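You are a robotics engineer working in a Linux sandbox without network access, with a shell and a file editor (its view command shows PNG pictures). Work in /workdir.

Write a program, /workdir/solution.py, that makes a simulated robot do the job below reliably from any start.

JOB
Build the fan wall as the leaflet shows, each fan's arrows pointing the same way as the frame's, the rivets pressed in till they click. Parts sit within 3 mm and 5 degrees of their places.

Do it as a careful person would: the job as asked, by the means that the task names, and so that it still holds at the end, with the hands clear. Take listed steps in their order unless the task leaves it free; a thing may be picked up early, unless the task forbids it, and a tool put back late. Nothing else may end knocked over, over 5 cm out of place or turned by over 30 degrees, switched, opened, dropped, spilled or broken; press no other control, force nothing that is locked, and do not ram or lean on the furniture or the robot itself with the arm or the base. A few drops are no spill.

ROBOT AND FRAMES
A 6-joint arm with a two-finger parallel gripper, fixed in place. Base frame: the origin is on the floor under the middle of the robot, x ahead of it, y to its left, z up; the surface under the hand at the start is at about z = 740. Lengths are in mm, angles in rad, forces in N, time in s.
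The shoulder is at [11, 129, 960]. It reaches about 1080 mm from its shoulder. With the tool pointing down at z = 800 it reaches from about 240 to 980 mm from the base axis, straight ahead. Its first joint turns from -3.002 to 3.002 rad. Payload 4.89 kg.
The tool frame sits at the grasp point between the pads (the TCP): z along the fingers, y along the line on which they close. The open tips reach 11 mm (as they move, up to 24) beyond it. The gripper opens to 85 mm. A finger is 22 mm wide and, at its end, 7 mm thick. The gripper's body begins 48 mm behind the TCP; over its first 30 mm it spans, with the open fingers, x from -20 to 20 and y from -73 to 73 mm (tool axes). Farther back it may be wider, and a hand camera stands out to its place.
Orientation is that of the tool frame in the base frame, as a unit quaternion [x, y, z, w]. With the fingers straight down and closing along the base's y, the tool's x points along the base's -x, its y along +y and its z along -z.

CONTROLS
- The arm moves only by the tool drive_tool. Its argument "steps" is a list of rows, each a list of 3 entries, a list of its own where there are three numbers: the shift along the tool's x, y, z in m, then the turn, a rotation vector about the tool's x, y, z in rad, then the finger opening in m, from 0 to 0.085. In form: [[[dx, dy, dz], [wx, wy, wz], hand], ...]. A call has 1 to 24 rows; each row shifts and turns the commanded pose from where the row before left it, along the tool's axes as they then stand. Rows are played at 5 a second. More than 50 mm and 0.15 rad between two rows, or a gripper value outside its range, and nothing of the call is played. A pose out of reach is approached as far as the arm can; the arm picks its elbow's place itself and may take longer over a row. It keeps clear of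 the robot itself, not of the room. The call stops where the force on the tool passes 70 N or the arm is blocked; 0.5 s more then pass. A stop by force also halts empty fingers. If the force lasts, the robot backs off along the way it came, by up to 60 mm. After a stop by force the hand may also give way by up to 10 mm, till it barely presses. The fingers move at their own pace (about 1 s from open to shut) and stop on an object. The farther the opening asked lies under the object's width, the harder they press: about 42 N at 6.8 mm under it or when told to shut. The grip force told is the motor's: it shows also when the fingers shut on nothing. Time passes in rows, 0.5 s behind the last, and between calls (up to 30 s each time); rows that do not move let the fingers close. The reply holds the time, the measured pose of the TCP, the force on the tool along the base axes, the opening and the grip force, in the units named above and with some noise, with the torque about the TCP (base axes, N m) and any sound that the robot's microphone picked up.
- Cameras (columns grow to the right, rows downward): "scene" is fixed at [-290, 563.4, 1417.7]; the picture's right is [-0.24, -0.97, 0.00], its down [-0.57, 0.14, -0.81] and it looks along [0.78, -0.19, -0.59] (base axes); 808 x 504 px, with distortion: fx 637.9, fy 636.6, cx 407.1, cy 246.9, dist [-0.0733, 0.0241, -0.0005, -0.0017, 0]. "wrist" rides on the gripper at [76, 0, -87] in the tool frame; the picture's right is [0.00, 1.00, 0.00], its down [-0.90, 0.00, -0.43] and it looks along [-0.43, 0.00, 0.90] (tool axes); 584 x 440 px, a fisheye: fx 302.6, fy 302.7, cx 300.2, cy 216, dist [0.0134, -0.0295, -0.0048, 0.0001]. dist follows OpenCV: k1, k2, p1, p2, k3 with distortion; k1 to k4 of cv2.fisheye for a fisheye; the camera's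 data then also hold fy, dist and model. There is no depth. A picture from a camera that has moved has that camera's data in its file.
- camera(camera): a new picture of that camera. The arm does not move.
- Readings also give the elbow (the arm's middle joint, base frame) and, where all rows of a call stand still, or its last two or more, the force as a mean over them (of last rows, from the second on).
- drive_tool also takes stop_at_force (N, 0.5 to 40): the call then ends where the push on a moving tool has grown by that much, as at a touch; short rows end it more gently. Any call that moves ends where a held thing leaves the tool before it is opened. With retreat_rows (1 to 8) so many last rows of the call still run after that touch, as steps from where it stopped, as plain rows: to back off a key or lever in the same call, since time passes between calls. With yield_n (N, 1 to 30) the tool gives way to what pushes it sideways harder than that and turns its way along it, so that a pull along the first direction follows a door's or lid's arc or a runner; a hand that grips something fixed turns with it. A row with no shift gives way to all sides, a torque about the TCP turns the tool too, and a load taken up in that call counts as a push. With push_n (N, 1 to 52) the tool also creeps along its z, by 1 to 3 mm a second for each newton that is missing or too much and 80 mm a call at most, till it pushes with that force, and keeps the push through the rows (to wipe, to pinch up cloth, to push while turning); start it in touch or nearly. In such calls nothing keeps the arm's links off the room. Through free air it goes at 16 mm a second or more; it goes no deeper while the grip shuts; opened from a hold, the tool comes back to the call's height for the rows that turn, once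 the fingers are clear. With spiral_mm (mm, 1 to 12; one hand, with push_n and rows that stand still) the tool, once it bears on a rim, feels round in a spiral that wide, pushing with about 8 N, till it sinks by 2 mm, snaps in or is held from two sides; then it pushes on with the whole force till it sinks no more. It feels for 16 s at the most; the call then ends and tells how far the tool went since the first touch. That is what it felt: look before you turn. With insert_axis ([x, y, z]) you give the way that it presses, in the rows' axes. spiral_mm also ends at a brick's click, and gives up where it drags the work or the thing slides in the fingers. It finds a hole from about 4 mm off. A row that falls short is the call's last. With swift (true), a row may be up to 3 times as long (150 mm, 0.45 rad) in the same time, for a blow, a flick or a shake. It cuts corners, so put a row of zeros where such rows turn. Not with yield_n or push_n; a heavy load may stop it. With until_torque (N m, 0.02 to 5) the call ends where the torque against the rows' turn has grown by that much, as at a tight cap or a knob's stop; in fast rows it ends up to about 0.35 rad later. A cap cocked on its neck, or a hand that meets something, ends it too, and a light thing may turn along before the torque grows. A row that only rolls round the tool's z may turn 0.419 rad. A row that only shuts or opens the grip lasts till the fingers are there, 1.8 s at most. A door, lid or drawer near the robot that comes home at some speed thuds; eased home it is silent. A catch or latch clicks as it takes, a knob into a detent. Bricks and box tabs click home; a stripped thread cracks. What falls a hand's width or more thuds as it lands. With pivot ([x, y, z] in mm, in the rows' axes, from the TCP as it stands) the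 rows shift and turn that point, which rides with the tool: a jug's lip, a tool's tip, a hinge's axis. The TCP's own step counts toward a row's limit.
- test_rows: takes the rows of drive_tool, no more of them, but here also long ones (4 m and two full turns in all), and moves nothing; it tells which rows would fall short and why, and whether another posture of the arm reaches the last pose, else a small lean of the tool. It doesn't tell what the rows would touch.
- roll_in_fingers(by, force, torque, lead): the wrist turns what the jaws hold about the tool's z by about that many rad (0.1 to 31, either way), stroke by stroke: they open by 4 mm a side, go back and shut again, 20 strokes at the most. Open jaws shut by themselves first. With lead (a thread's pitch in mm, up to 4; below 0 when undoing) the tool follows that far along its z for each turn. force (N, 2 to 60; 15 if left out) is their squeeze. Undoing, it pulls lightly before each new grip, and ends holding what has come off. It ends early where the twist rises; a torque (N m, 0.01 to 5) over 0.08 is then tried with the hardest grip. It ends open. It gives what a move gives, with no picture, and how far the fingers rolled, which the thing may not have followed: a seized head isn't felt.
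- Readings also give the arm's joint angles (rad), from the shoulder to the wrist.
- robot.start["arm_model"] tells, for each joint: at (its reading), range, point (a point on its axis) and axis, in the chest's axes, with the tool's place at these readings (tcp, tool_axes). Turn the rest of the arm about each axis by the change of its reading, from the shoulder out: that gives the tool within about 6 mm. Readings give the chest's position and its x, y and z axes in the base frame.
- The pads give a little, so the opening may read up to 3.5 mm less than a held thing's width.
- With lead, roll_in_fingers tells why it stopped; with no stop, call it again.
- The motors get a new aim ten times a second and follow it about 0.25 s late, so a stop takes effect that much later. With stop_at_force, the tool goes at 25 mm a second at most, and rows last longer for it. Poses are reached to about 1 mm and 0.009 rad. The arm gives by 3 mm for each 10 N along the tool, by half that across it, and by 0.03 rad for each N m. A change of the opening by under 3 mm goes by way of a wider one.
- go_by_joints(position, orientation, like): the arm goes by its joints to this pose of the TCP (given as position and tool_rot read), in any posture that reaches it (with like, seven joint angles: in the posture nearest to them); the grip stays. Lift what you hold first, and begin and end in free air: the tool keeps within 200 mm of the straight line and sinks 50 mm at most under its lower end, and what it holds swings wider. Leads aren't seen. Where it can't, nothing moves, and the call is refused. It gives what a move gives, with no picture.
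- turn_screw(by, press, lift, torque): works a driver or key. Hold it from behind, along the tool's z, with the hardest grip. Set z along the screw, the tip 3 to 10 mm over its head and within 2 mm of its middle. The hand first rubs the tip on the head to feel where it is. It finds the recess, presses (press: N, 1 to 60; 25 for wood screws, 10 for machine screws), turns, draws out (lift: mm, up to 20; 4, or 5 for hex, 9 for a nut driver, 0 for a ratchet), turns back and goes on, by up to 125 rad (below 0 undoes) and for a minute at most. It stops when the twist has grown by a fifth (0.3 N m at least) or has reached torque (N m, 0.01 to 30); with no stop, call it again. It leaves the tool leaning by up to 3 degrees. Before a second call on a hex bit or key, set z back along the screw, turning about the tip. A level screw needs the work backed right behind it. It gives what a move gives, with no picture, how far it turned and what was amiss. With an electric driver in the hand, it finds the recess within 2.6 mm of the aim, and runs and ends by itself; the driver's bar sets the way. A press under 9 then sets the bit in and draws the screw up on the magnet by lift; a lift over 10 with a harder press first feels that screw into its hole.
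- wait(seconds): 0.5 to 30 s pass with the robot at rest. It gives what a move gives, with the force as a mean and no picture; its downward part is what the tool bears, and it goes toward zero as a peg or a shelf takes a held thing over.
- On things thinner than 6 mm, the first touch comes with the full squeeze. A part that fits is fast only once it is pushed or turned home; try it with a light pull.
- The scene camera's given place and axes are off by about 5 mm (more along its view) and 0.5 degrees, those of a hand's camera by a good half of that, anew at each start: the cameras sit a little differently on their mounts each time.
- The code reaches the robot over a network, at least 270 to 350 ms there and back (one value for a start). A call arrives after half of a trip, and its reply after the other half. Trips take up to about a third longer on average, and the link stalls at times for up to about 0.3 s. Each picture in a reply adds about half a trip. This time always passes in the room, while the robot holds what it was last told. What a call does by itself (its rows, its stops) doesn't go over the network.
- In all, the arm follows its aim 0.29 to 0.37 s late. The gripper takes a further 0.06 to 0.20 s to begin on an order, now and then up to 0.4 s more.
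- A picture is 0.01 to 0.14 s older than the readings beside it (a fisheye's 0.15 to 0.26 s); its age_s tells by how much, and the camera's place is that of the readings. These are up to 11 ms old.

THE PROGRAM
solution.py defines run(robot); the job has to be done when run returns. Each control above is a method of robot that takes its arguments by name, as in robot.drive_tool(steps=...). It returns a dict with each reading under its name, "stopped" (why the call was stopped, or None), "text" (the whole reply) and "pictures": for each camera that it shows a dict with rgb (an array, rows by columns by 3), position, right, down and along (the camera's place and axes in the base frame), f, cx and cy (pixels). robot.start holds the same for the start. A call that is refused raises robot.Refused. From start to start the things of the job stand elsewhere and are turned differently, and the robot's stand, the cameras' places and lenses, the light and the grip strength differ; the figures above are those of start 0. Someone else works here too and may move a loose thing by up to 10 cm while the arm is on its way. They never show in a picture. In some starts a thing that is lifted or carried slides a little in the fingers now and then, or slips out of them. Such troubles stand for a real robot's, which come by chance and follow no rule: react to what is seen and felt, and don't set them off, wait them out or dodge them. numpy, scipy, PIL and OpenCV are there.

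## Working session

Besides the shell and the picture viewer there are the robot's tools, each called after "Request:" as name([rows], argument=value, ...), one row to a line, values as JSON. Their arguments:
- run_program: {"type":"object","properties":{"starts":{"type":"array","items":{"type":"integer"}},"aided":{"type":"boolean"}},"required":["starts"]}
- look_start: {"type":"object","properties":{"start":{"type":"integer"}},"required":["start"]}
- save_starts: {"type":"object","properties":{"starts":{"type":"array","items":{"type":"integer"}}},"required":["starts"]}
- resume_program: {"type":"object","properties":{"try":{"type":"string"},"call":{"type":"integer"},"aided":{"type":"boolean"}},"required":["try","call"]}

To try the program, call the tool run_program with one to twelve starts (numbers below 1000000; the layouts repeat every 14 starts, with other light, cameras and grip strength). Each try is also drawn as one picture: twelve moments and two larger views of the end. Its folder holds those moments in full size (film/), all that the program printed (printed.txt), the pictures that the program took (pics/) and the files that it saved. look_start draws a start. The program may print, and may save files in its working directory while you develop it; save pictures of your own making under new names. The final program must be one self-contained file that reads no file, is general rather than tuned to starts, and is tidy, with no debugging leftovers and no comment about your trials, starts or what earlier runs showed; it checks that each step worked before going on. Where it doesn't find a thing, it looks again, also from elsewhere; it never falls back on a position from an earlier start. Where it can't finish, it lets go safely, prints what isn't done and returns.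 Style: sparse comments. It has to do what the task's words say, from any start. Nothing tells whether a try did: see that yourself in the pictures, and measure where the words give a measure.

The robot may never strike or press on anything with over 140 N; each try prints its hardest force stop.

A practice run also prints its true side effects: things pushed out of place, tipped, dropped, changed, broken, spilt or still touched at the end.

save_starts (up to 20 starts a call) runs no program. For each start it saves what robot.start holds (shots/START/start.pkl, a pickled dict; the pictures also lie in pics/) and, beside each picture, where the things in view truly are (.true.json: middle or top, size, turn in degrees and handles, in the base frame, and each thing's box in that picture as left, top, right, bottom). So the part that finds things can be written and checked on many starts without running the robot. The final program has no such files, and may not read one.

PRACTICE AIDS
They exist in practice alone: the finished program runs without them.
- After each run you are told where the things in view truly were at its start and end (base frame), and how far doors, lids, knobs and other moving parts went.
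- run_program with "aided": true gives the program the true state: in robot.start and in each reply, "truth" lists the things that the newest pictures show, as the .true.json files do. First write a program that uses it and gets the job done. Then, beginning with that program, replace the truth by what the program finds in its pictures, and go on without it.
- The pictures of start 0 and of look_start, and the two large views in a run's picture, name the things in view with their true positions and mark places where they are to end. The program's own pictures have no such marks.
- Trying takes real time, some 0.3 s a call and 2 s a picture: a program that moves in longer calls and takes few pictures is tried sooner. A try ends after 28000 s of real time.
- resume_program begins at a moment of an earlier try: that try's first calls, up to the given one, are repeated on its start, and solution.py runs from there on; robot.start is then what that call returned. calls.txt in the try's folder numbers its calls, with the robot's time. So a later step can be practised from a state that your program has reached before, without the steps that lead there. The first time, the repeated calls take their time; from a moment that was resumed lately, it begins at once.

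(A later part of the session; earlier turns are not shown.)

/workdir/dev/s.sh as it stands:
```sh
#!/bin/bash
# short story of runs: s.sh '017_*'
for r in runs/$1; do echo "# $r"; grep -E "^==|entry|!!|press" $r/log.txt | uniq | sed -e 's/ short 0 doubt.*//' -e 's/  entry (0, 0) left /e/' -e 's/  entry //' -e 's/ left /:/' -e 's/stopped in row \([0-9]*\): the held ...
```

```bash
cd /workdir; dev/s.sh '018_*'; sed -n 1,200p runs/018_start31/log.txt | grep -vE "stock|travel" | cut -c1-200 | sed -n 14,90p
```

```text
# runs/018_start28
|f1 e-0.1 |f1 |f2 e-0.2 |f2 |f3 e0.2 |f3 |g1 e-1.3 |g1 |g2 e-0.7 |g2 |g3 e-0.7 |g3 |ttop rail e0.1 |ttop rail |r1 e-0.5 |r1 p:-0.7 |r2 e0.0 |r2 p:-0.7 |r3 e0.2 |r3 p:-0.7 |r4 e-0.4 |r4 p:-0.7 
# runs/018_start29
|f1 e-0.5 |f1 |f2 e-0.5 |f2 |f3 !! the fan is not where it was |f3 !! the fan is not where it was |f3 !! the fan is not where it was |f3 !! the fan is not where it was |f3 !! the fan is not where it was |f3 !! the fan is not where it was |f3 !! no clear way |f3 !! no clear way |f3 !! no clear way |f3 !! no clear way 
# runs/018_start30
|f1 e-0.4 |f1 |f2 e-0.1 |f2 |f3 e-0.3 |f3 |g1 e-0.8 |g1 |g2 e-0.6 |g2 |g3 e5.5 |g3 |ttop rail e-0.2 |ttop rail |r1 e0.0 |r1 p:-0.7 |r2 e-0.9 |r2 p:-0.8 |r3 e0.3 |r3 p:-0.6 |r4 e0.7 |r4 p:-0.7 
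# runs/018_start31
|f1 e-0.1 |f1 |f2 e-0.1 |f2 |f3 !! the fan is not where it was |f3 !! the fan is not where it was |f3 !! the fan is not where it was |f3 !! the fan is not where it was |f3 !! the fan is not where it was |f3 !! the fan is not where it was |f3 !! the fan is not where it was |f3 !! the fan is not where it was |f3 !! stopped in row 14: the held thing:the tool; the commanded |f3 !! the fan is not where it was |f3 !! stopped in row 7: the held thing:the tool; the commanded  
# runs/018_start32
|f1 e-0.2 |f1 |f2 e-0.3 |f2 |f3 e-0.1 |f3 |g1 e-0.5 |g1 |g2 e-0.8 |g2 |g3 e-0.8 |g3 |ttop rail e-0.1 |ttop rail |r1 e0.4 |r1 p:-0.8 |r2 e0.2 |r2 p:-0.7 |r3 e-0.1 |r3 p:-0.7 |r4 !! the rivet is not where it was |r4 !! the rivet is not where it was |r4 e-0.0 |r4 p:-0.5 
# runs/018_start33
|f1 e-0.4 |f1 |f2 e-0.4 |f2 |f3 e-0.4 |f3 |g1 e-0.4 |g1 |g2 e-0.6 |g2 |g3 e-0.8 |g3 |ttop rail e0.0 |ttop rail |r1 e0.3 |r1 p:-0.5 |r2 e0.7 |r2 p:-0.7 |r3 e0.9 |r3 p:-0.6 |r4 e0.6 |r4 p:-0.8 
# runs/018_start34
|f1 e-0.2 |f1 |f2 e-0.5 |f2 |f3 e-0.4 |f3 |g1 e-0.4 |g1 |g2 e-0.4 |g2 |g3 !! stopped in row 13: the held thing:the tool; the commanded |g3 e6.9 short 6 doubt 0.0 |g3 |ttop rail e0.1 |ttop rail |r1 e-0.2 |r1 p:-0.6 |r2 e0.1 |r2 p:-0.6 |r3 e-0.3 |r3 p:-0.6 |r4 e0.3 |r4 p:-0.6 
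# runs/018_start37
|f1 e-0.4 |f1 |f2 e-0.5 |f2 |f3 e-0.6 |f3 |g1 e-0.4 |g1 |g2 e-0.4 |g2 |g3 e-0.6 |g3 |ttop rail e-0.1 |ttop rail |r1 e1.7 |r1 p:-0.8 |r2 e0.3 |r2 p:-0.8 |r3 e-0.0 |r3 p:-0.8 |r4 e-0.1 |r4 p:-0.6 
    6  at [466.6, 613.7, 1143.6] err [-1.7, 1.1, -0.6] [-2.8, 0.1, 1.1] F [-0.7, 0.5, -0.3] M [-1.0, -2.0, -1.0] w 85.1
    2  at [466.8, 613.6, 1143.7] err [-1.5, 1.0, -0.5] [-0.9, -0.3, 1.3] F [-0.3, -0.6, -0.8] M [-1.0, 1.0, -5.0] w 85.1
  look 5 t 33.3 w 85.1
    6  at [283.6, 701.4, 1143.3] err [-0.0, -0.1, -0.9] [-0.3, -1.4, -0.4] F [0.4, 0.2, 0.6] M [2.0, 1.0, 1.0] w 85.1
    2  at [282.9, 702.5, 1143.6] err [-0.7, 1.0, -0.6] [-0.3, -1.4, -0.4] F [0.6, 0.5, 0.0] M [2.0, -4.0, 0.0] w 85.1
  look 6 t 40.8 w 85.1
    6  at [81.0, 734.0, 1144.8] err [-0.7, -2.0, 0.6] [-3.7, -0.8, -3.6] F [-0.3, -0.9, 0.5] M [-1.0, 3.0, 0.0] w 85.1
    2  at [81.5, 734.0, 1144.9] err [-0.2, -2.0, 0.7] [-2.9, -0.8, 6.5] F [0.3, 0.6, 0.2] M [0.0, 2.0, 0.0] w 85.1
  look 7 t 46.3 w 85.1
    24  at [580.0, 509.6, 961.4] err [1.1, 1.5, 0.5] [-1.4, 4.1, 0.7] F [1.2, -0.1, 0.6] M [4.0, 2.0, -1.0] w 85.1
    2  at [599.6, 499.6, 952.8] err [0.1, 1.0, -0.6] [2.5, -2.5, 4.1] F [-0.3, 0.5, 0.7] M [0.0, -2.0, 2.0] w 85.1
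    2  at [600.0, 499.2, 952.7] err [0.5, 0.6, -0.7] [2.7, -2.5, 6.1] F [0.2, 0.2, -0.2] M [2.0, 0.0, -3.0] w 85.1
  look 8 t 72.9 w 85.1
    16  at [542.3, 463.8, 953.9] err [1.0, 0.0, 0.7] [-0.1, -0.7, 6.0] F [1.1, -0.2, 0.4] M [-1.0, 1.0, 0.0] w 85.1
    2  at [541.9, 464.6, 953.1] err [0.6, 0.8, -0.1] [-1.5, 1.1, 4.9] F [-0.1, 0.0, 0.4] M [2.0, 1.0, 1.0] w 85.1
  look 9 t 80.5 w 85.1
    16  at [506.4, 522.6, 952.1] err [0.0, 0.7, -1.1] [1.4, -0.2, 2.4] F [-0.6, 0.3, 0.2] M [-1.0, -2.0, 0.0] w 85.1
    2  at [506.5, 522.5, 952.3] err [0.1, 0.5, -0.9] [3.4, -0.5, 2.7] F [0.0, 0.2, -0.2] M [-1.0, 0.0, 2.0] w 85.1
  look 10 t 88.1 w 85.1
    16  at [565.3, 557.9, 953.5] err [0.7, 1.0, 0.3] [-4.2, -0.6, 3.5] F [-0.2, 0.0, 0.5] M [-5.0, 2.0, -3.0] w 85.1
    2  at [565.3, 557.9, 953.4] err [0.6, 1.0, 0.2] [-2.7, 0.7, 3.3] F [0.3, 0.9, 0.9] M [2.0, 1.0, -1.0] w 85.1
  look 11 t 95.8 w 85.1
    15  at [445.9, 477.4, 930.5] err [-0.4, 0.8, -0.2] [-0.6, 1.3, 2.4] F [0.1, 0.2, 0.6] M [1.0, 0.0, -1.0] w 85.1
    2  at [446.0, 477.4, 930.4] err [-0.3, 0.9, -0.2] [-1.6, 3.8, 2.4] F [0.4, -0.4, 0.4] M [0.0, 0.0, 0.0] w 85.1
  look 12 t 103.3 w 85.1
calibrated 5 [0.2, -0.5, 4.3] [-1.3, 4.4, 4.8] frame(0) q0.96 [555.1, 512.9, 786.9] truth[-0.3, -0.2, 0.2] tilt 0
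== fan 1
  plan fan(0) q0.97 [270.4, 595.2, 780.0] truth[-0.6, 0.6, 0.1] tilt 0 w 38 cost 0.0 z [0.0, -0.0, -1.0] None
    18  at [270.8, 595.0, 888.9] err [0.4, -0.1, 0.2] [0.1, 0.1, 2.3] F [0.1, 0.5, 0.4] M [5.0, -2.0, 1.0] w 58.4
    2  at [270.8, 595.2, 885.2] err [0.4, 0.1, -0.1] [0.7, -1.8, 1.7] F [0.2, 0.4, 0.2] M [-2.0, 0.0, 1.0] w 58.4
  look 13 t 144.2 w 58.4
  confirm fan(0) q0.89 [270.3, 594.9, 780.0] truth[-0.5, 0.9, 0.1] tilt 0 moved 0.3 
  confirm fan(0) q0.88 [270.3, 594.9, 780.0] truth[-0.5, 0.9, 0.1] tilt 0 moved 0.0 
    3  at [270.9, 593.3, 840.5] err [0.5, -1.5, 0.2] [0.0, 0.0, -1.8] F [0.3, 0.1, -0.3] M [0.0, 0.0, 0.0] w 58.4
  look 14 t 147.7 w 58.4
  confirm fan(0) q0.87 [270.2, 595.0, 780.0] truth[-0.4, 0.7, 0.1] tilt 0 moved 0.2 
  confirm fan(0) q0.90 [270.2, 595.0, 779.9] truth[-0.4, 0.7, 0.1] tilt 0 moved 0.0 
    2  at [269.2, 595.2, 840.5] err [-0.6, -1.3, 0.5] [1.0, -2.1, 5.5] F [-0.3, -0.1, 1.0] M [-4.0, -1.0, -1.0] w 58.4
    1  at [270.1, 595.5, 839.6] err [-0.5, -0.9, -0.2] [1.0, -2.1, 5.5] F [-0.5, 0.1, -0.3] M [-1.0, -1.0, 4.0] w 58.4
    8 {'stop_at_force': 7} at [269.8, 596.2, 809.9] err [-0.9, 0.2, -0.6] [0.3, -0.3, 5.5] F [0.6, -0.2, 0.2] M [-5.0, -2.0, -2.0] w 58.4
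    2  at [270.3, 595.2, 808.8] err [-0.8, 0.4, -0.1] [1.0, -2.1, 5.5] F [0.6, 0.2, -0.7] M [-3.0, 4.0, 2.0] w 58.4
  grasp 38.2 38
    5 {'stop_at_force': 25} at [271.1, 594.4, 828.2] err [0.0, -0.5, -0.7] [1.0, -2.1, 5.5] F [-0.4, -0.3, -1.5] M [-2.0, -3.0, 2.0] w 38.2
== fan 1
  carry 14 heights [32, 32, 32, 32, 32, 33, 59, 85, 111, 111, 111, 111, 111, 111] to [494.2, 590.5, 917.3]
    16  at [494.0, 590.4, 920.5] err [-0.2, -0.1, 1.2] [0.8, -1.4, 1.8] F [0.4, 0.4, -2.4] M [-3.0, 1.0, 1.0] w 38.2
    2  at [493.7, 590.5, 917.6] err [-0.5, -0.0, 0.4] [0.8, -1.4, 1.8] F [0.4, 0.3, -1.0] M [5.0, 1.0, -1.0] w 38.2
  look 15 t 168.3 w 38.2
  hold fan(0) q0.73 [493.7, 590.2, 888.4] truth[0.0, 0.6, 0.6] tilt 0 shift [-0.5, -0.4, 0.3] 2
  confirm frame(0) q0.91 [554.7, 512.7, 786.9] truth[0.1, 0.0, 0.2] tilt 0 moved 0.4 
    2  at [493.1, 590.5, 916.7] err [-0.8, 0.2, -0.6] [0.7, -1.5, 1.5] F [-0.5, -0.7, -2.1] M [-1.0, 0.0, 0.0] w 38.2
    5 {'stop_at_force': 5} at [494.6, 590.3, 898.5] err [-0.1, 0.1, -0.4] [0.7, -1.5, 1.5] F [0.5, -0.5, -1.6] M [-2.0, 0.0, -6.0] w 38.2
    2  at [493.7, 590.0, 898.2] err [-0.2, -0.3, -0.5] [0.7, -1.5, 1.5] F [-0.9, -0.3, -0.7] M [2.0, 4.0, 2.0] w 38.2
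    9 {'stop_at_force': 5} at [493.8, 590.0, 886.2] err [-0.1, -0.2, 0.4] [0.7, -1.5, 1.5] F [0.5, 0.5, -1.9] M [1.0, -5.0, 2.0] w 38.2
    20 {'stop_at_force': 10} at [493.7, 590.3, 812.2] err [-0.2, 0.0, 5.3] [0.7, -1.5, 1.5] F [0.4, -0.3, -0.9] M [-3.0, 1.0, 0.0] w 38.2
    2 {'stop_at_force': 10} at [493.8, 590.4, 812.2] err [-0.1, 0.1, 5.3] [0.7, -1.5, 1.5] F [-0.2, 0.5, 0.0] M [0.0, 4.0, 1.0] w 38.2
  entry (0, 0) left -0.1 short 0 doubt 0.0
    2  at [493.5, 590.4, 813.4] err [-0.4, 0.1, 0.6] [0.7, -1.5, 1.5] F [0.3, -0.1, -2.5] M [0.0, -5.0, 1.0] w 38.2
    3  at [493.6, 590.5, 833.8] err [-0.3, 0.2, 1.0] [0.7, -1.5, 1.5] F [-0.3, 0.3, -0.5] M [-2.0, 4.0, -2.0] w 54.0
== fan 1
    3  at [493.0, 589.4, 878.6] err [-0.9, -0.9, 0.8] [0.7, -1.5, 1.5] F [-0.2, 0.2, 0.2] M [1.0, 3.0, -2.0] w 54.0
  look 16 t 194.9 w 54.0
  offset 0.0 fan(0) q0.90 [493.7, 589.9, 782.5] truth[0.1, 0.8, 1.5] tilt 0 70.0 off [-0.1, -0.5, -1.4]
== fan 2
  plan fan(0) q0.96 [370.0, 737.8, 780.0] truth[-0.3, 0.0, 0.0] tilt 0 w 38 cost 0.0 z [0.0, 0.0, -1.0] None
    8  at [367.3, 737.9, 890.5] err [-2.7, 0.1, 0.8] [-1.5, -3.7, 2.6] F [-0.2, 0.6, 0.7] M [-1.0, -2.0, 1.0] w 54.0
    2  at [368.7, 737.9, 886.8] err [-1.3, 0.1, 1.4] [-1.5, -3.7, 0.7] F [-0.8, 0.0, 0.3] M [-4.0, -1.0, -4.0] w 54.0
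  look 17 t 204.7 w 58.2
  confirm fan(0) q0.92 [369.6, 737.2, 780.0] truth[0.2, 0.5, 0.1] tilt 0 moved 0.7 
  confirm fan(0) q0.93 [369.6, 737.2, 780.0] truth[0.2, 0.5, 0.1] tilt 0 moved 0.0 
    3  at [369.1, 737.3, 841.7] err [-0.5, 0.0, 1.3] [-1.6, -3.7, 1.7] F [0.3, 0.2, -0.7] M [-2.0, 0.0, 1.0] w 58.2
  look 18 t 208.2 w 58.2
  confirm fan(0) q0.87 [369.5, 737.5, 780.0] truth[0.3, 0.3, 0.1] tilt 0 moved 0.3 
  confirm fan(0) q0.89 [369.5, 737.4, 779.9] truth[0.3, 0.4, 0.1] tilt 0 moved 0.1 
    2  at [370.3, 737.5, 840.5] err [0.1, 0.1, 1.6] [-1.8, -4.0, 1.8] F [-0.5, 0.0, -0.5] M [0.0, -2.0, 0.0] w 58.2
    8 {'stop_at_force': 7} at [368.9, 736.4, 808.9] err [-0.5, -0.9, 0.2] [-1.8, -4.0, 1.8] F [0.9, 0.0, -0.1] M [-4.0, 3.0, 2.0] w 58.2
    2  at [369.2, 737.7, 808.9] err [-0.8, -0.7, 0.8] [-1.8, -4.0, 1.8] F [-0.2, 0.7, -0.2] M [-1.0, 0.0, 2.0] w 58.2
```

```bash
cd /workdir; cat src/c_vision.py
```

```text
# ---------------------------------------------------------------- seeing

class Mount:
    """The hand camera's nominal pose on the tool, and its correction as measured on the frame."""
    nominal = pose((76.35, 0, -86.8), rot(Y * deg(-25.5)) @ rot(Z * pi / 2))

    def __init__(self):
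        self.fix = np.eye(4)


class View:
    def __init__(self, picture, mount=None, width=85.0):
        self.rgb = cv2.GaussianBlur(np.asarray(picture['rgb'], np.float32)[..., :3], (0, 0), 0.6)
        axes = Rotation.from_matrix(np.array([picture[k] for k in ('right', 'down', 'along')], float).T)
        self.given = pose(picture['position'], axes.as_matrix())
        self.f = np.array([picture['f'], picture.get('fy', picture['f'])])
        self.c = np.array([picture['cx'], picture['cy']])
        self.k = np.r_[picture.get('dist', []), np.zeros(5)]
        self.fisheye = picture.get('model') == 'fisheye'
        self.mount, self.hand = mount, []
        if mount:
            self.tool = self.given @ inv(mount.nominal)
            self.hand = [(self.tool @ T, half) for T, half in hand_boxes(width)]
        self.lit = cv2.erode((cv2.blur(self.rgb.max(2), (5, 5)) > 7).astype(np.uint8), np.ones((9, 9)),
                             borderValue=0).astype(np.float32)
        self.looks = self.classify()

    @property
    def T(self):
        return self.given @ self.mount.fix if self.mount else self.given

    def classify(self):
        """How much each pixel has each look."""
        r, g, b = cv2.split(self.rgb)
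        total = r + g + b + 30
        green, blue = (g - r) / total, (b - g) / total
        mat = (green > 0.13) & (blue < 0.08) & (g > 40)
        if mat.sum() < 500:
            mat = green >= np.percentile(green, 95)
        green_mat, blue_mat, light = (np.median(v[mat]) for v in (green, blue, g))
        is_blue = ramp(blue - blue_mat, 0.11, 0.19)
        is_orange = ramp(-green, 0.04, 0.11) * ramp(-blue, 0.0, 0.05)
        is_mat = ramp(green / max(green_mat, 0.1), 0.45, 0.7) * (1 - is_blue) * ramp(g / light, 0.2, 0.35)
        is_pale = ramp(r / light, 0.6, 0.9) * (1 - is_mat) * (1 - is_blue) * (1 - is_orange)
        looks = {'clear': is_mat, 'pale': is_pale, 'blue': is_blue, 'orange': is_orange, 'dim': 1 - is_pale,
                 'grey': 1 - is_orange, 'dark': np.maximum(1 - is_mat - is_pale - is_blue - is_orange, 0)}
        return {name: image.astype(np.float32) for name, image in looks.items()}

    def project(self, points):
        T, k = self.T, self.k
        q = (points - T[:3, 3]) @ T[:3, :3]
        if self.fisheye:
            r = np.hypot(q[..., 0], q[..., 1]) + 1e-9
            angle = np.arctan2(r, q[..., 2])
            s = np.minimum(angle, 1.15) ** 2
            xy = q[..., :2] * (angle * (1 + s * (k[0] + s * (k[1] + s * (k[2] + s * k[3])))) / r)[..., None]
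        else:
            x, y = (q[..., i] / np.maximum(q[..., 2], 1) for i in (0, 1))
            s = np.minimum(x * x + y * y, 1)
            gain = 1 + s * (k[0] + s * (k[1] + s * k[4]))
            xy = np.stack([x * gain + 2 * k[2] * x * y + k[3] * (s + 2 * x * x),
                           y * gain + 2 * k[3] * x * y + k[2] * (s + 2 * y * y)], -1)
        return xy * self.f + self.c

    @staticmethod
    def read(image, uv):
        return cv2.remap(image, np.clip(uv, -99, 9999).astype(np.float32), None, cv2.INTER_LINEAR)

    def shows(self, points, boxes):
        eye = self.T[:3, 3]
        inside = self.read(self.lit, self.project(points)[None])[0] > 0.99
        return inside & (first_hit(eye, points - eye, self.hand + boxes) > 1)

    def plan(self, grid, boxes, skip, backdrop=()):
        """The pixels of a level grid of points, and which of them show, other than against the backdrop."""
        few, eye = grid[::skip, ::skip], self.T[:3, 3]
        rays = few.reshape(-1, 3) - eye
        open_ = (first_hit(eye, rays, self.hand + boxes) > 1) & np.isinf(first_hit(eye, rays, backdrop))
        open_ = open_.reshape(few.shape[:2])
        open_ = cv2.erode(open_.astype(np.uint8), np.ones((2, 2)), anchor=(0, 0))
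        open_ = np.repeat(np.repeat(open_, skip, 0), skip, 1)[:grid.shape[0], :grid.shape[1]]
        uv = self.project(grid).astype(np.float32)
        return uv, open_ * (self.read(self.lit, uv) > 0.99)


class Plan:
    """Pictures laid over each other as seen from above, at any height over the table."""

    def __init__(self, views, centre, reach, cell, boxes):
        self.views, self.cell, self.boxes, self.levels = views, cell, boxes, {}
        steps = cell * np.arange(-int(reach / cell), int(reach / cell) + 1)
        self.grid = np.stack(np.meshgrid(centre[0] + steps, centre[1] + steps, TABLE), -1)[:, :, 0]

    def layer(self, look, height):
        if height not in self.levels:
            skip = max(1, len(self.grid) // 140)
            self.levels[height] = [view.plan(self.grid + height * Z, self.boxes, skip) for view in self.views]
        pixels, seen = zip(*self.levels[height])
        seen = np.array(seen, np.float32)
        value = seen * [view.read(view.looks[look.split()[-1]], uv) for view, uv in zip(self.views, pixels)]
        count = seen.sum(0)
        ever = look == 'clear' or look.startswith('ever')
        return np.where(count > 0, value.max(0) if ever else value.sum(0) / np.maximum(count, 1), np.nan)


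def match(plan, marks, cells, yaws):
    """Scores each cell and yaw by the marks; gives scores, places and yaws of those that come into question."""
    size = len(plan.grid)
    cell, yaw = np.repeat(cells, len(yaws)), np.tile(np.arange(len(yaws)), len(cells))
    score = np.ones(len(cell), np.float32)
    for look, height, points in marks:
        layer = np.nan_to_num(plan.layer(look, height), nan=0.35).astype(np.float32).ravel()
        total = np.zeros(len(cell), np.float32)
        for x, y in points / plan.cell:
            step = np.rint(x * sin(yaws) + y * cos(yaws)) * size + np.rint(x * cos(yaws) - y * sin(yaws))
            total += layer[cell + step.astype(int)[yaw]]
        total /= len(points)
        keep = total > (0.37 if points is marks[0][2] else 0.15)
        cell, yaw, score = cell[keep], yaw[keep], (score * total)[keep]
    return score ** (1 / len(marks)), plan.grid.reshape(-1, 3)[cell], yaws[yaw]


def search(views, rest, centre, reach, others=(), count=1):
    """The best places within reach where a thing rests in this way, as (score, pose), best first."""
    span = max(norm(points, axis=1).max() for _, _, points in rest.marks)
    boxes = boxes_of(others)
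    plan = Plan(views, centre, reach + span + 3 * rest.cell, rest.cell, boxes)
    mat = np.nan_to_num(plan.layer('clear', min(rest.T[2, 3], rest.marks[0][1]))) > 0.6
    near_mat = cv2.distanceTransform((~mat).astype(np.uint8), cv2.DIST_L2, 3) * rest.cell < max(span, 110)
    in_reach = norm((plan.grid - centre)[..., :2], axis=2) < reach
    cells = np.flatnonzero((~mat | (rest is GUARD_FLAT)) & near_mat & in_reach)
    scores, places, yaws = match(plan, rest.marks, cells, np.arange(0, rest.period, rest.turn))
    found = []
    while len(scores) and len(found) < count and scores.max() > rest.least - 0.1:
        best = scores.argmax()
        place, yaw = places[best], yaws[best]
        keep = norm(places - place, axis=1) > 0.8 * min(span, 50)
        scores, places, yaws = scores[keep], places[keep], yaws[keep]
        fine = Plan(views, place, span + 4 * rest.cell, rest.cell / 2, boxes)
        cells = np.flatnonzero(norm(fine.grid - place, axis=2) < 2.5 * rest.cell)
        s, p, a = match(fine, rest.marks, cells, yaw + rest.turn * np.linspace(-1.5, 1.5, 13))
        if len(s) and s.max() > rest.least:
            top = s > s.max() - 0.015
            found.append((s.max(), level(p[top].mean(0), a[top].mean())))
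    return sorted(found, key=lambda f: -f[0])


def outline_of(mask):
    """The cells at the corners of the hull of a mask's largest piece."""
    _, labels, sizes, _ = cv2.connectedComponentsWithStats(mask.astype(np.uint8), None, 4)
    piece = labels == (1 + sizes[1:, 4].argmax() if len(sizes) > 1 else 0)
    return cv2.convexHull(np.argwhere(piece)[:, ::-1].astype(np.int32))[:, 0]


def against_mat(views, centre, reach):
    """For each picture, the pixels that have the mat behind them."""
    plan = Plan(views, centre, reach, 8, [])
    i, j = outline_of(plan.layer('clear', 0) > 0.8).T
    rim = np.vstack([np.linspace(a, b, 12) for a, b in sides(plan.grid[j, i])])
    return [cv2.fillPoly(np.zeros_like(view.lit), [view.project(rim).astype(np.int32)], 1) for view in views]


def colour_volume(views, look, centre, reach, cell, others):
    """How well the pictures agree on this look at each point over the table, indexed by y, x and z."""
    plan = Plan(views, centre, reach, cell, boxes_of(t for t in others if t.shape.look != look))
    alike = boxes_of([t for t in others if t.shape.look == look], 2)
    images = [cv2.merge([cv2.morphologyEx(view.looks[look], cv2.MORPH_CLOSE, np.ones((7, 7))), mask])
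              for view, mask in zip(views, against_mat(views, centre, reach + 300))]
    layers, skip = [], max(2, len(plan.grid) // 50)
    for height in np.arange(0, 160, cell):
        pixels, seen = zip(*[view.plan(plan.grid + height * Z, plan.boxes, skip, alike) for view in views])
        value, plain = np.moveaxis([View.read(image, uv) for image, uv in zip(images, pixels)], -1, 0)
        seen = np.array(seen) * np.maximum(plain, 1 - value)
        mean = ((value * seen).sum(0) + 0.1) / (seen.sum(0) + 0.5)
        layers.append(mean * (1 - 0.5 * ((1 - value) * seen).max(0)))
    return np.stack(layers, -1).astype(np.float32), plan.grid[0, 0]


def jolt(random, shape, step, count):
    """Random turns, about its own axes, and shifts that move a shape's outline by about this step."""
    half = shape.boxes[0][1]
    turn = random.normal(size=(count, 3)) * step / (norm(half) - half + 8) / 1.5
    return Rotation.from_rotvec(turn).as_matrix(), random.normal(size=(count, 3)) * step * 0.6


def search_freely(views, shape, centre, reach, others):
    """Poses of any height and slant in which the shape fills one of the blobs of its colour."""
    random = np.random.default_rng(len(views))
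    body, half = shape.boxes[0]
    cell = max(2.5 if shape is RIVET else 3.5, reach / 130)
    volume, corner = colour_volume(views, shape.look, centre, reach, cell, others)
    own = shape.boxes[:1] if shape is RAIL else shape.boxes
    inside = np.vstack([apply(T, random.uniform(-h, h, (90 if T is body else 14, 3))) for T, h in own])
    shell = apply(body, random.uniform(-half - 12, half + 12, (600, 3)))
    shell = shell[[clearance(np.r_[p, 0][None], pack(own)) > 4 for p in shell]][:110]

    def mean_at(points, R, p):
        x, y, z = np.moveaxis(np.rint((points @ R.transpose(0, 2, 1) + (p - corner)[:, None]) / cell), -1, 0)
        return volume.ravel()[np.ravel_multi_index(np.array([y, x, z], int), volume.shape, mode='clip')].mean(1)

    def anneal(place, count=1000):
        p, R = np.tile(place, (count, 1)), Rotation.from_quat(random.normal(size=(count, 4))).as_matrix()
        score = np.full(count, -9.0)
        for i, step in enumerate(np.geomspace(min(12, norm(half) / 2), 0.7, 140)):
            turn, shift = jolt(random, shape, step, len(p))
            Q, q = R @ turn, p + shift
            q[:, 2] += np.maximum(0, TABLE - q[:, 2] - (Q[:, 2] @ shape.corners.T).min(1))
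            new = mean_at(inside, Q, q) - 0.6 * mean_at(shell, Q, q)
            better = new > score
            score[better], R[better], p[better] = new[better], Q[better], q[better]
            if i % 20 == 19:
                keep = np.argsort(-score)[:max(120, len(score) // 2)]
                score, R, p = score[keep], R[keep], p[keep]
        return [pose(*best) for best in zip(p, R)]

    size, thin = np.cbrt(half.prod()) / cell, (half.min() + 3) / cell
    blobs = gaussian_filter(volume, 0.4 * thin) - gaussian_filter(volume, 1.3 * thin)
    blobs = gaussian_filter(np.maximum(blobs, 0) * volume, 0.6 * size)
    span, found = int(2 * size + 2), []
    for _ in range(10):
        y, x, z = np.unravel_index(blobs.argmax(), blobs.shape)
        blobs[tuple(slice(max(0, i - span), i + span + 1) for i in (y, x, z))] = -9
        room = len(found) + 3
        for T in anneal(corner + cell * np.array([x, y, z])):
            corners = apply(T, shape.corners)[:, None]
            new = all(norm(corners - apply(F, shape.corners), axis=2).min(1).max() > 8 for F in found)
            if len(found) < room and new and is_borne(Thing(shape, T), others, 7):
                found.append(T)
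    return found


def find_edges(view, thing, boxes, window):
    """Model points that the picture should show, and for each the nearest fitting edge across the outline."""
    T, eye = thing.T, view.T[:3, 3]
    rows = thing.shape.edges(apply(inv(T), eye))
    points = apply(T, rows[:, :3])
    along, face, other = (rows[:, i:i + 3] @ T[:3, :3].T for i in (3, 6, 9))
    sight = unit(eye - points)
    a, b, painted = (face * sight).sum(1), (other * sight).sum(1), rows[:, 15] == PAINTED
    crease = (a > 0.04) & (b > 0.04) & ~painted
    upper = np.round(face[:, 2] - other[:, 2]) * (rows[:, 15] == SHARP)
    use = ((a > 0.04) | ((b > 0.04) & ~painted)) & ~(crease & (upper == 0)) & (abs((along * sight).sum(1)) < 0.95)
    use &= view.shows(points + sight, boxes + thing.boxes(-0.4))
    colour = np.where(crease[:, None], upper[:, None] / 3, rows[:, 12:15])[use]
    inward = np.where((a > 0.04)[:, None], -other, -face)[use]
    points, along = points[use], along[use]
    if not len(points):
        return points, np.zeros((0, 2)), np.zeros((0, 2)), np.zeros(0), np.zeros(0)
    uv = view.project(points)
    tangent = unit(view.project(points + 0.2 * along) - uv)
    across = tangent[:, ::-1] * (-1, 1)
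    across *= np.sign(((view.project(points + 0.2 * inward) - uv) * across).sum(1, keepdims=True) + 1e-9)
    offsets = np.arange(-window - 1, window + 1.1, 0.5)
    line = uv[:, None] + offsets[:, None] * across[:, None]
    profile = sum(view.read(view.rgb, line + s * tangent[:, None]) for s in (-0.7, 0, 0.7)) / 3
    profile = (profile * colour[:, None]).sum(2)
    slope, offsets = (profile[:, 3:] - profile[:, :-3]) / 1.5, (offsets[3:] + offsets[:-3]) / 2
    left, mid, right = slope[:, :-2], slope[:, 1:-1], slope[:, 2:]
    peaks = np.where((mid >= left) & (mid > right) & (mid > 3), mid, 0)
    k = (np.sqrt(peaks) * np.exp(-(offsets[1:-1] / window) ** 2)).argmax(1)
    i = np.arange(len(k))
    left, mid, right, strength = left[i, k], mid[i, k], right[i, k], peaks[i, k]
    offset = offsets[k + 1] + 0.25 * np.clip((left - right) / (left - 2 * mid + right - 1e-6), -1, 1)
    return points, uv + offset[:, None] * across, across, ramp(strength, 2.9, 12), ~crease[use] * 1.0


def fit(views, thing, spread, others=(), axes=np.eye(3), windows=(5, 3, 2, 2), mount=None):
    """Moves a thing (and, if given, the camera's mount) till its edges lie on those in the pictures.

    spread tells how far it may be off along and about the axes. Gives the share of its outline that fits,
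    of which each point counts as far as it tells about the thing's place.
    """
    boxes = boxes_of(others, 1.5)
    weight = 1 / np.r_[spread, 0.25, [4] * 3 + [0.008] * 3 if mount else []] ** 2
    moved, thing.share, thing.support = np.zeros(len(weight)), 0.0, 0
    for window in windows:
        found = [(view, *find_edges(view, thing, boxes, window)) for view in views]
        found = [(view, apply(inv(thing.T), points), *rest) for view, points, *rest in found if len(points)]
        if sum(len(f[1]) for f in found) < 12:
            return 0.0
        for scale in (window / 2, window / 3, window / 4):
            H, g, fits, tells = np.diag(weight), -weight * moved, [], []
            for view, local, seen, across, trust, glows in found:
                points, camera = apply(thing.T, local), view.T
                uv = view.project(points)
                miss = ((seen - uv) * across).sum(1) + moved[6] * glows
                slope = np.stack([((view.project(points + 0.1 * e) - uv) * across).sum(1) for e in np.eye(3)], 1) * 10
                J = np.c_[slope @ axes, np.cross(points - thing.T[:3, 3], slope) @ axes, -glows]
                if mount:
                    J = np.c_[J, -slope @ camera[:3, :3], -np.cross(points - camera[:3, 3], slope) @ camera[:3, :3]]
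                w = trust / (1 + (miss / scale) ** 2) ** 2 / 0.5 ** 2
                H, g = H + (J.T * w) @ J, g + (J.T * w) @ miss
                fits.append((abs(miss) < 0.9) & (trust > 0))
                tells.append(np.minimum(1, norm(J[:, :3] / weight[:3], axis=1) / max(spread[:3])))
            step = np.linalg.solve(H, g)
            moved += step
            thing.T = shifted(turned(thing.T, axes @ step[3:6], thing.T[:3, 3]), axes @ step[:3])
            if mount:
                mount.fix = mount.fix @ pose(step[7:10], rot(step[10:]))
    fits, tells = np.concatenate(fits), np.concatenate(tells)
    thing.share, thing.support = fits @ tells / tells.sum(), (2 * fits - 1) @ tells
    return thing.share


ON_TABLE = (8, 8, 0.05, 0.0005, 0.0005, 0.1)
ASKEW = (5, 5, 5, 0.1, 0.1, 0.1)
NEARLY_THERE = (1.5, 1.5, 0.2, 0.006, 0.006, 0.03)


def overlaps(thing, others, depth=2.5):
    balls = placed(thing.T, thing.shape.balls)
    others = [t for t in others if not (thing.shape is GUARD and t.shape is RACK)]
    return clearance(balls, pack(boxes_of(others, -0.5))) < -min(depth, 0.32 * depth * balls[:, 3].max())


def is_borne(thing, others, slack):
    """Whether a thing touches the table or another thing, without being in one."""
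    gap = min(apply(thing.T, thing.shape.corners)[:, 2].min() - TABLE,
              clearance(placed(thing.T, thing.shape.balls), pack(boxes_of(others))) - 2)
    return gap < slack and not overlaps(thing, others, slack)


def ranked(things):
    return sorted(things, key=lambda t: (t.share < 0.5, -t.support if t.share >= 0.5 else -t.share))


def find(views, rests, centre, reach, others=(), count=1, windows=(4, 3, 2, 2)):
    """Things that rest in one of these ways and whose outlines fit the pictures, best first."""
    fitted = []
    for rest in rests:
        for _, place in search(views, rest, centre, reach, others, count + 3):
            for way in rest.ways:
                thing = Thing(rest.shape, place @ way)
                if not overlaps(thing, others):
                    fit(views, thing, ON_TABLE, others, windows=windows)
                    fitted.append(thing)
    found = []
    for thing in ranked(fitted):
        if len(found) < count and not overlaps(thing, found):
            found.append(thing)
    return found


def find_askew(views, shape, centre, reach, others):
    """The best fitting thing of this shape, though it lie on or lean against something else."""
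    def best_of(poses, count):
        things = [Thing(shape, T, True) for T in poses]
        for thing in things:
            fit(views, thing, ASKEW, others, windows=(7, 5, 3, 2))
        return ranked([t for t in things if is_borne(t, others, 5)])[:count]

    found = best_of(search_freely(views, shape, centre, reach, others), 4)
    found = best_of([t.T @ alike for t in found for alike in (np.eye(4), *shape.alikes)], 2)
    random = np.random.default_rng(0)
    for step in (9, 6, 3) if found and found[0].share > 0.4 else ():
        found = ranked(found + best_of([found[0].T @ pose(p, R) for R, p in zip(*jolt(random, shape, step, 10))], 1))
    return [laid_down(views, thing, others) for thing in found[:1]]


def laid_down(views, thing, others):
    """The thing as resting on the table, if that fits the pictures about as well."""
    ways = [way @ twin for rest in RESTS if rest.shape is thing.shape for way in rest.ways
            for twin in thing.shape.twins]
    way = max(ways, key=lambda T: T[2, :3] @ thing.T[2, :3])
    if norm(way[2, :3] - thing.T[2, :3]) > 0.2 or abs(TABLE + way[2, 3] - thing.T[2, 3]) > 4:
        return thing
    flat = turned(thing.T, np.cross(thing.T[:3, :3] @ way[2, :3], Z), thing.T[:3, 3])
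    flat = Thing(thing.shape, shifted(flat, Z * (TABLE + way[2, 3] - flat[2, 3])))
    fit(views, flat, ON_TABLE, others)
    return flat if flat.share > 0.72 or flat.support > 0.85 * thing.support else thing
```

```bash
cd /workdir; sed -n '/^== fan 3/,$p' runs/018_start31/log.txt | grep -vE "stock|travel" | cut -c1-200 | grep -nE "==|!!|plan|hold|>>|grasp|carry|w (79|80|7[0-9])" | head -120
```

```text
1:== fan 3
2:  plan fan(0) q0.93 [493.7, 855.8, 780.0] truth[0.0, -0.0, 0.0] tilt 0 w 80 cost 3.2 z [0.1, 0.3, -1.0] [283.7, 825.8, 780.0]
23:  grasp 79.9 80
24:    5 {'stop_at_force': 25} at [493.1, 852.6, 812.4] err [-0.9, -1.0, -0.4] [-2.5, 0.5, 3.2] F [-0.1, -0.4, -1.5] M [0.0, -2.0, 0.0] w 79.9
25:== fan 3
26:  carry 7 heights [32, 32, 32, 32, 32, 45, 45] to [282.8, 822.2, 838.6]
27:    9  at [280.5, 820.0, 839.4] err [-2.3, -2.2, 0.7] [-3.4, -0.4, -0.7] F [-0.3, -1.2, -2.3] M [0.0, 2.0, 0.0] w 79.9
28:    2  at [281.6, 821.2, 838.6] err [-1.2, -1.1, -0.1] [-3.5, -0.4, -0.8] F [-0.1, 0.2, -1.6] M [-2.0, 1.0, -1.0] w 79.9
29:  look 23 t 298.7 w 79.9
30:  hold fan(0) q0.64 [282.9, 825.5, 824.7] truth[-0.2, -0.8, 0.3] tilt 0 shift [-0.8, -0.3, 0.6] 0
31:    2  at [282.6, 821.7, 823.9] err [-1.2, -1.3, 0.1] [-3.5, -0.4, -0.8] F [0.2, 0.5, -1.4] M [-2.0, -1.0, -1.0] w 79.9
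32:    5 {'stop_at_force': 4} at [283.3, 822.1, 803.6] err [-0.5, -0.9, -0.2] [-3.5, -0.4, -0.8] F [-0.5, -0.7, -1.9] M [-4.0, -2.0, 0.0] w 79.9
33:    11 {'stop_at_force': 4} at [283.9, 822.9, 793.5] err [0.1, -0.1, 11.6] [-1.9, 0.8, -0.6] F [0.5, -1.3, -1.1] M [-1.0, -4.0, 0.0] w 79.9
34:    6 {'stop_at_force': 4} at [283.9, 822.9, 793.5] err [0.1, -0.1, 11.7] [-1.9, 0.8, -0.6] F [-0.1, -0.4, 0.3] M [5.0, -6.0, 4.0] w 79.9
35:    2  at [283.2, 822.7, 793.7] err [-0.6, -0.3, -0.9] [-3.1, 2.4, -0.4] F [0.3, -1.0, -2.1] M [0.0, 2.0, -4.0] w 79.9
37:== fan 3
38:  plan fan(0) q0.93 [283.7, 825.8, 780.0] truth[-1.0, -1.1, 45.1] tilt 0 w 38 cost 0.0 z [0.0, 0.0, -1.0] None
39:    18  at [283.4, 824.7, 885.3] err [-0.3, -1.1, -0.1] [0.3, 2.0, 2.0] F [0.5, 0.0, -2.3] M [-4.0, -2.0, -2.0] w 79.9
40:    2  at [283.5, 824.8, 885.5] err [-0.2, -1.0, 0.1] [0.2, 2.0, 2.0] F [0.3, -0.2, -1.9] M [0.0, -1.0, -1.0] w 79.9
41:  look 24 t 326.7 w 79.9
43:!! the fan is not where it was
44:    2  at [283.0, 823.7, 914.9] err [-0.7, -2.1, -0.5] [0.2, 2.0, 2.0] F [-1.0, -0.6, -1.4] M [-1.0, -2.0, 0.0] w 79.9
45:    2  at [283.8, 824.1, 940.1] err [0.1, -1.7, 0.0] [0.2, 2.0, 2.0] F [-0.4, 0.0, -1.9] M [1.0, 2.0, 3.0] w 79.9
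46:   >> ['heard: thud']
61:== fan 3
62:  plan fan(90) q0.77 [351.0, 812.9, 759.0] truth[-0.3, -0.1, 0.1] tilt 90 w 80 cost 3.2 z [-0.0, 0.0, -1.0] [321.0, 812.9, 759.0]
76:  grasp 80.1 80
77:    5 {'stop_at_force': 25} at [351.1, 812.8, 787.6] err [-0.6, -0.9, -0.5] [-2.1, -0.3, 3.2] F [0.3, 0.1, -1.5] M [0.0, 3.0, 2.0] w 80.1
78:== fan 3
79:    2  at [320.6, 812.7, 814.3] err [-0.3, -0.3, 1.2] [0.2, 0.8, 0.8] F [0.1, -0.2, -1.5] M [0.0, 1.0, -1.0] w 80.1
80:  look 31 t 403.3 w 80.1
81:  hold fan(90) q0.90 [321.1, 812.3, 804.2] truth[-0.4, 0.5, 0.9] tilt 90 shift [-0.3, -0.3, 0.7] 0
82:    2  at [320.6, 812.8, 798.3] err [-0.5, -0.5, 1.0] [-1.8, 0.9, 0.8] F [1.0, 0.3, -1.6] M [-4.0, 0.0, 3.0] w 80.1
83:    5 {'stop_at_force': 4} at [320.6, 812.8, 778.1] err [-0.5, -0.5, 0.8] [0.2, 0.8, 0.8] F [-0.4, 0.4, -1.6] M [-1.0, -1.0, -1.0] w 80.1
84:    11 {'stop_at_force': 4} at [321.2, 812.8, 768.0] err [0.1, -0.5, 12.7] [-1.8, 0.9, 0.8] F [-0.4, -0.2, -1.0] M [2.0, -4.0, 4.0] w 80.1
85:    6 {'stop_at_force': 4} at [321.2, 812.8, 768.0] err [0.1, -0.5, 12.7] [-1.8, 0.9, 0.8] F [-0.7, 0.8, -1.3] M [1.0, -5.0, -1.0] w 80.1
86:    2  at [321.1, 812.7, 768.3] err [0.0, -0.6, 0.3] [-1.8, 0.9, 0.8] F [0.8, 0.0, -1.9] M [0.0, 0.0, 1.0] w 80.1
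88:== fan 3
89:  plan fan(90) q0.77 [321.0, 812.9, 759.0] truth[-0.3, -0.1, 46.1] tilt 90 w 80 cost 3.2 z [-0.7, 0.1, -0.7] [291.0, 812.9, 780.0]
103:  grasp 80.2 80
104:    5 {'stop_at_force': 25} at [329.9, 811.1, 788.5] err [-0.3, -0.8, 0.9] [-1.2, -2.7, 2.1] F [-0.2, -0.6, -1.6] M [-1.0, 2.0, 0.0] w 80.2
105:== fan 3
106:  carry 15 heights [32, 36, 36, 36, 35, 35, 34, 34, 33, 33, 32, 32, 33, 43, 45] to [282.4, 814.4, 833.2]
107:    17  at [281.9, 813.8, 834.6] err [-0.4, -0.7, 1.3] [1.2, -0.9, 2.1] F [-0.1, -0.2, -0.9] M [-1.0, 2.0, 0.0] w 80.2
108:    2  at [282.2, 813.8, 834.2] err [-0.1, -0.6, 0.9] [1.3, 0.9, 2.0] F [-1.3, -0.3, -2.5] M [2.0, 1.0, 2.0] w 80.2
109:  look 34 t 448.0 w 80.2
110:  hold fan(0) q0.92 [291.7, 811.8, 825.4] truth[-1.0, 0.9, -0.3] tilt 0 shift [-0.4, -0.3, 1.2] 0
111:    2  at [281.4, 815.5, 818.1] err [-0.7, 0.2, 0.6] [1.3, 0.9, 2.0] F [0.0, 0.2, -1.5] M [-1.0, 2.0, 3.0] w 80.2
112:    1  at [281.8, 814.5, 818.7] err [-0.8, -0.1, 0.9] [1.3, 0.9, 2.0] F [-0.2, -0.2, -2.4] M [1.0, 0.0, 2.0] w 80.2
113:    5 {'stop_at_force': 4} at [282.4, 814.6, 798.1] err [-0.1, -0.0, 0.3] [3.0, -1.1, 2.8] F [-0.4, 0.2, -0.5] M [4.0, -3.0, 2.0] w 80.2
114:    11 {'stop_at_force': 4} at [282.4, 814.4, 788.7] err [-0.1, -0.2, 12.9] [-1.4, -0.7, 3.2] F [-0.2, 0.5, 0.3] M [-8.0, 0.0, 2.0] w 80.2
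115:    7 {'stop_at_force': 4} at [282.5, 814.5, 788.6] err [-0.1, -0.1, 12.8] [-3.1, 1.3, 2.3] F [0.6, 0.1, 0.5] M [-3.0, 1.0, 2.0] w 80.2
116:    2  at [282.6, 814.4, 789.1] err [0.1, -0.2, -0.0] [-3.1, 1.3, 2.3] F [-0.1, -0.1, -1.8] M [0.0, 2.0, 3.0] w 80.2
118:== fan 3
119:  plan fan(0) q0.77 [291.0, 812.9, 780.0] truth[-0.3, -0.1, 45.0] tilt 0 w 38 cost 0.0 z [0.0, 0.0, -1.0] None
120:    23  at [291.0, 812.7, 884.3] err [-0.0, -0.2, -1.0] [3.0, 2.5, 3.0] F [0.2, -0.2, -1.8] M [0.0, 3.0, 1.0] w 79.9
121:    2  at [291.0, 812.8, 885.0] err [-0.0, -0.1, -0.3] [3.0, 2.5, 3.0] F [0.8, 1.0, -1.5] M [-1.0, -2.0, 5.0] w 79.9
122:  look 35 t 475.1 w 79.9
124:!! the fan is not where it was
125:    2  at [290.9, 812.1, 914.6] err [-0.1, -0.8, -0.8] [-4.4, -1.1, 3.0] F [-0.4, 1.4, -2.0] M [-4.0, -1.0, 0.0] w 79.9
126:    2  at [289.7, 812.3, 940.5] err [-1.3, -0.6, 0.5] [-1.6, -1.3, 3.0] F [-0.5, -0.2, -1.1] M [-1.0, -2.0, 1.0] w 79.9
127:   >> ['heard: thud']
141:== fan 3
142:  plan fan(90) q0.71 [300.1, 869.8, 759.0] truth[-0.4, 0.0, 0.1] tilt 90 w 80 cost 3.2 z [-0.0, -0.0, -1.0] [300.1, 809.8, 759.0]
155:  grasp 80.1 80
156:    5 {'stop_at_force': 25} at [299.3, 869.3, 788.0] err [-0.7, 0.1, 0.2] [-1.4, -1.4, 4.5] F [-0.6, -0.5, -2.4] M [-1.0, 0.0, 0.0] w 80.1
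157:== fan 3
158:  carry 13 heights [32, 32, 32, 32, 32, 32, 32, 32, 32, 32, 32, 45, 45] to [300.2, 809.7, 813.1]
159:    15  at [300.7, 809.1, 812.8] err [0.5, -0.7, -0.4] [-2.3, -2.4, 1.7] F [-1.0, 0.9, -1.6] M [-1.0, 2.0, -3.0] w 80.1
160:    2  at [300.7, 809.2, 813.2] err [0.6, -0.5, 0.1] [-1.9, -0.5, 1.8] F [0.2, -0.7, -1.3] M [3.0, 0.0, -2.0] w 80.1
161:  look 42 t 546.8 w 80.1
162:  hold fan(90) q0.91 [300.0, 809.7, 803.4] truth[0.7, 0.1, 0.6] tilt 90 shift [-0.6, -0.3, 0.6] -2
163:    2  at [300.4, 809.9, 798.2] err [0.7, -0.4, -0.0] [-1.9, -0.5, 1.8] F [0.3, -0.6, -1.1] M [-3.0, 1.0, 3.0] w 80.1
164:    5 {'stop_at_force': 4} at [299.6, 810.7, 778.9] err [-0.2, 0.5, 0.7] [-1.9, -0.5, 1.8] F [0.4, -0.5, -2.0] M [-4.0, -1.0, -3.0] w 80.1
165:    11 {'stop_at_force': 4} at [299.2, 810.2, 768.3] err [-0.6, -0.0, 12.1] [-1.9, -0.5, 1.8] F [-0.4, -0.3, -1.7] M [-1.0, 0.0, 2.0] w 80.1
166:    6 {'stop_at_force': 4} at [299.2, 810.4, 768.0] err [-0.6, 0.2, 11.8] [0.1, -0.9, 1.8] F [-0.7, -0.6, 0.3] M [5.0, -5.0, -2.0] w 80.1
167:    2  at [299.2, 810.4, 768.3] err [-0.6, 0.2, 0.2] [-1.9, -0.5, 1.8] F [0.1, 0.3, -1.3] M [2.0, -1.0, -3.0] w 80.1
169:== fan 3
170:  plan fan(90) q0.71 [300.1, 809.8, 759.0] truth[0.6, -0.0, 45.1] tilt 90 w 80 cost 3.2 z [0.6, -0.3, -0.7] [270.1, 809.8, 780.0]
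183:  grasp 80.1 80
184:    5 {'stop_at_force': 25} at [291.7, 814.8, 786.5] err [0.3, 0.3, 0.6] [-3.2, 1.5, -1.5] F [-0.3, 0.2, -2.1] M [1.0, 1.0, 1.0] w 80.1
185:== fan 3
186:  carry 15 heights [32, 36, 36, 36, 35, 35, 34, 34, 33, 33, 32, 32, 32, 43, 45] to [277.4, 806.5, 833.0]
187:    17  at [277.6, 805.7, 833.4] err [0.2, -0.9, 0.4] [-2.0, -3.1, 3.3] F [0.2, 0.5, -1.2] M [-8.0, -3.0, -3.0] w 80.1
188:    2  at [277.0, 806.7, 832.7] err [-0.3, 0.1, -0.3] [-3.8, -2.8, 4.1] F [-0.2, -0.2, -2.8] M [3.0, 0.0, -5.0] w 80.1
189:  look 45 t 590.0 w 80.1
190:  hold fan(0) q0.92 [268.5, 810.4, 824.2] truth[1.1, -0.7, -0.2] tilt 0 shift [-0.6, -0.3, 1.1] 0
191:    2  at [277.7, 806.6, 817.9] err [-0.5, 0.6, -0.4] [2.2, 1.3, -4.7] F [-0.2, -0.5, -1.4] M [2.0, 1.0, 0.0] w 80.1
192:    5 {'stop_at_force': 4} at [278.2, 805.9, 798.7] err [0.0, -0.1, 0.3] [0.6, -1.1, -2.0] F [0.0, -1.1, -1.6] M [2.0, 3.0, 0.0] w 80.1
193:    11 {'stop_at_force': 4} at [277.6, 806.1, 788.1] err [-0.6, 0.1, 11.8] [-1.2, -0.7, -1.2] F [0.5, 0.2, 0.6] M [-8.0, 2.0, -2.0] w 80.1
194:    6 {'stop_at_force': 4} at [277.7, 806.2, 788.1] err [-0.5, 0.2, 11.8] [-1.2, -0.7, -1.2] F [-0.1, 0.8, 1.4] M [-3.0, 3.0, -2.0] w 80.1
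195:    2  at [277.6, 806.2, 788.6] err [-0.6, 0.2, -0.0] [0.6, -1.1, -2.0] F [-0.4, 0.5, -1.7] M [0.0, -3.0, 2.0] w 80.1
197:== fan 3
198:  plan fan(0) q0.71 [270.1, 809.8, 780.0] truth[-0.4, -0.0, 44.0] tilt 0 w 38 cost 0.7 z [0.1, 0.2, -1.0] None
199:    23  at [265.8, 799.6, 885.1] err [0.3, 0.2, 1.0] [1.5, -2.5, 1.4] F [0.1, -0.3, -0.6] M [-3.0, 0.0, 1.0] w 79.9
200:    2  at [264.9, 799.7, 884.9] err [-0.6, 0.3, 0.8] [1.5, -2.5, 1.4] F [0.5, -0.5, -1.9] M [0.0, 1.0, 3.0] w 79.9
201:  look 46 t 615.2 w 79.9
203:!! the fan is not where it was
204:    2  at [263.0, 793.0, 914.5] err [-0.0, -0.7, 1.0] [1.5, -2.5, 1.4] F [-0.1, -0.2, -2.0] M [0.0, -3.0, -3.0] w 79.9
205:    2  at [263.1, 793.2, 940.6] err [0.1, -0.5, 0.7] [1.5, -2.5, 1.4] F [0.5, 0.5, -1.7] M [-1.0, 1.0, -2.0] w 79.9
206:   >> ['heard: thud']
220:== fan 3
221:  plan fan(90) q0.73 [283.0, 838.3, 759.0] truth[-0.3, -0.5, 0.1] tilt 90 w 80 cost 3.2 z [-0.6, 0.3, -0.7] [283.0, 808.3, 780.0]
238:  grasp 80.1 80
239:    5 {'stop_at_force': 25} at [290.3, 834.7, 786.9] err [-0.1, 0.2, -0.1] [-2.1, -0.4, 0.1] F [0.5, -0.1, -1.7] M [-1.0, -1.0, 0.0] w 80.1
240:== fan 3
241:  carry 23 heights [32, 36, 36, 36, 35, 35, 35, 35, 34, 34, 34, 33, 33, 33, 32, 32, 32, 33, 33, 34, 34, 42, 45] to [279.5, 800.5, 833.7]
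242:    24  at [280.1, 800.3, 833.8] err [0.6, -0.2, 0.1] [-2.8, -2.4, 3.0] F [-0.1, 0.1, -2.4] M [-1.0, -2.0, 1.0] w 80.1
243:    1  at [279.9, 801.5, 834.2] err [0.5, 1.0, 0.5] [-2.5, -1.3, 0.4] F [0.3, -0.8, -1.4] M [-1.0, -3.0, 1.0] w 80.1
244:    2  at [279.9, 801.5, 834.2] err [0.5, 1.0, 0.5] [-2.5, -1.3, 0.4] F [-0.5, -0.2, -1.2] M [0.0, 2.0, 2.0] w 80.1
245:  look 53 t 699.3 w 80.1
246:  hold fan(90) q0.96 [284.2, 810.3, 824.9] truth[-0.5, -1.5, 0.1] tilt 90 shift [-0.6, -0.3, 1.1] 0
247:    2  at [278.7, 799.3, 819.0] err [-0.0, 0.1, 0.6] [-2.5, -1.3, 0.4] F [0.6, 0.1, -1.7] M [-4.0, 0.0, 1.0] w 80.1
248:    5 {'stop_at_force': 4} at [279.0, 800.1, 799.2] err [0.3, 0.9, 0.8] [-2.5, -1.3, 0.4] F [0.6, 0.6, -2.2] M [-3.0, -3.0, -2.0] w 80.1
249:    11 {'stop_at_force': 4} at [279.1, 799.4, 788.7] err [0.4, 0.3, 12.3] [-0.9, -0.3, 1.0] F [0.5, -0.1, 0.7] M [-2.0, 7.0, 3.0] w 80.1
250:    6 {'stop_at_force': 4} at [279.1, 799.4, 788.7] err [0.4, 0.2, 12.3] [-0.9, -0.3, 1.0] F [0.1, 0.0, 1.2] M [2.0, 4.0, 0.0] w 80.1
251:    2  at [278.3, 799.2, 789.3] err [-0.4, 0.1, 0.5] [-2.5, -1.3, 0.4] F [0.2, -0.4, -2.0] M [-1.0, -1.0, -3.0] w 80.1
253:== fan 3
254:  plan fan(90) q0.73 [283.0, 808.3, 780.0] truth[0.7, 0.5, 45.1] tilt 90 w 38 cost 1.5 z [0.6, -0.3, -0.7] [223.0, 808.3, 780.0]
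255:    24  at [238.7, 827.7, 885.3] err [0.4, -0.3, 0.5] [0.6, -2.0, -2.5] F [-0.1, 0.4, -1.4] M [-4.0, 3.0, 0.0] w 80.2
```

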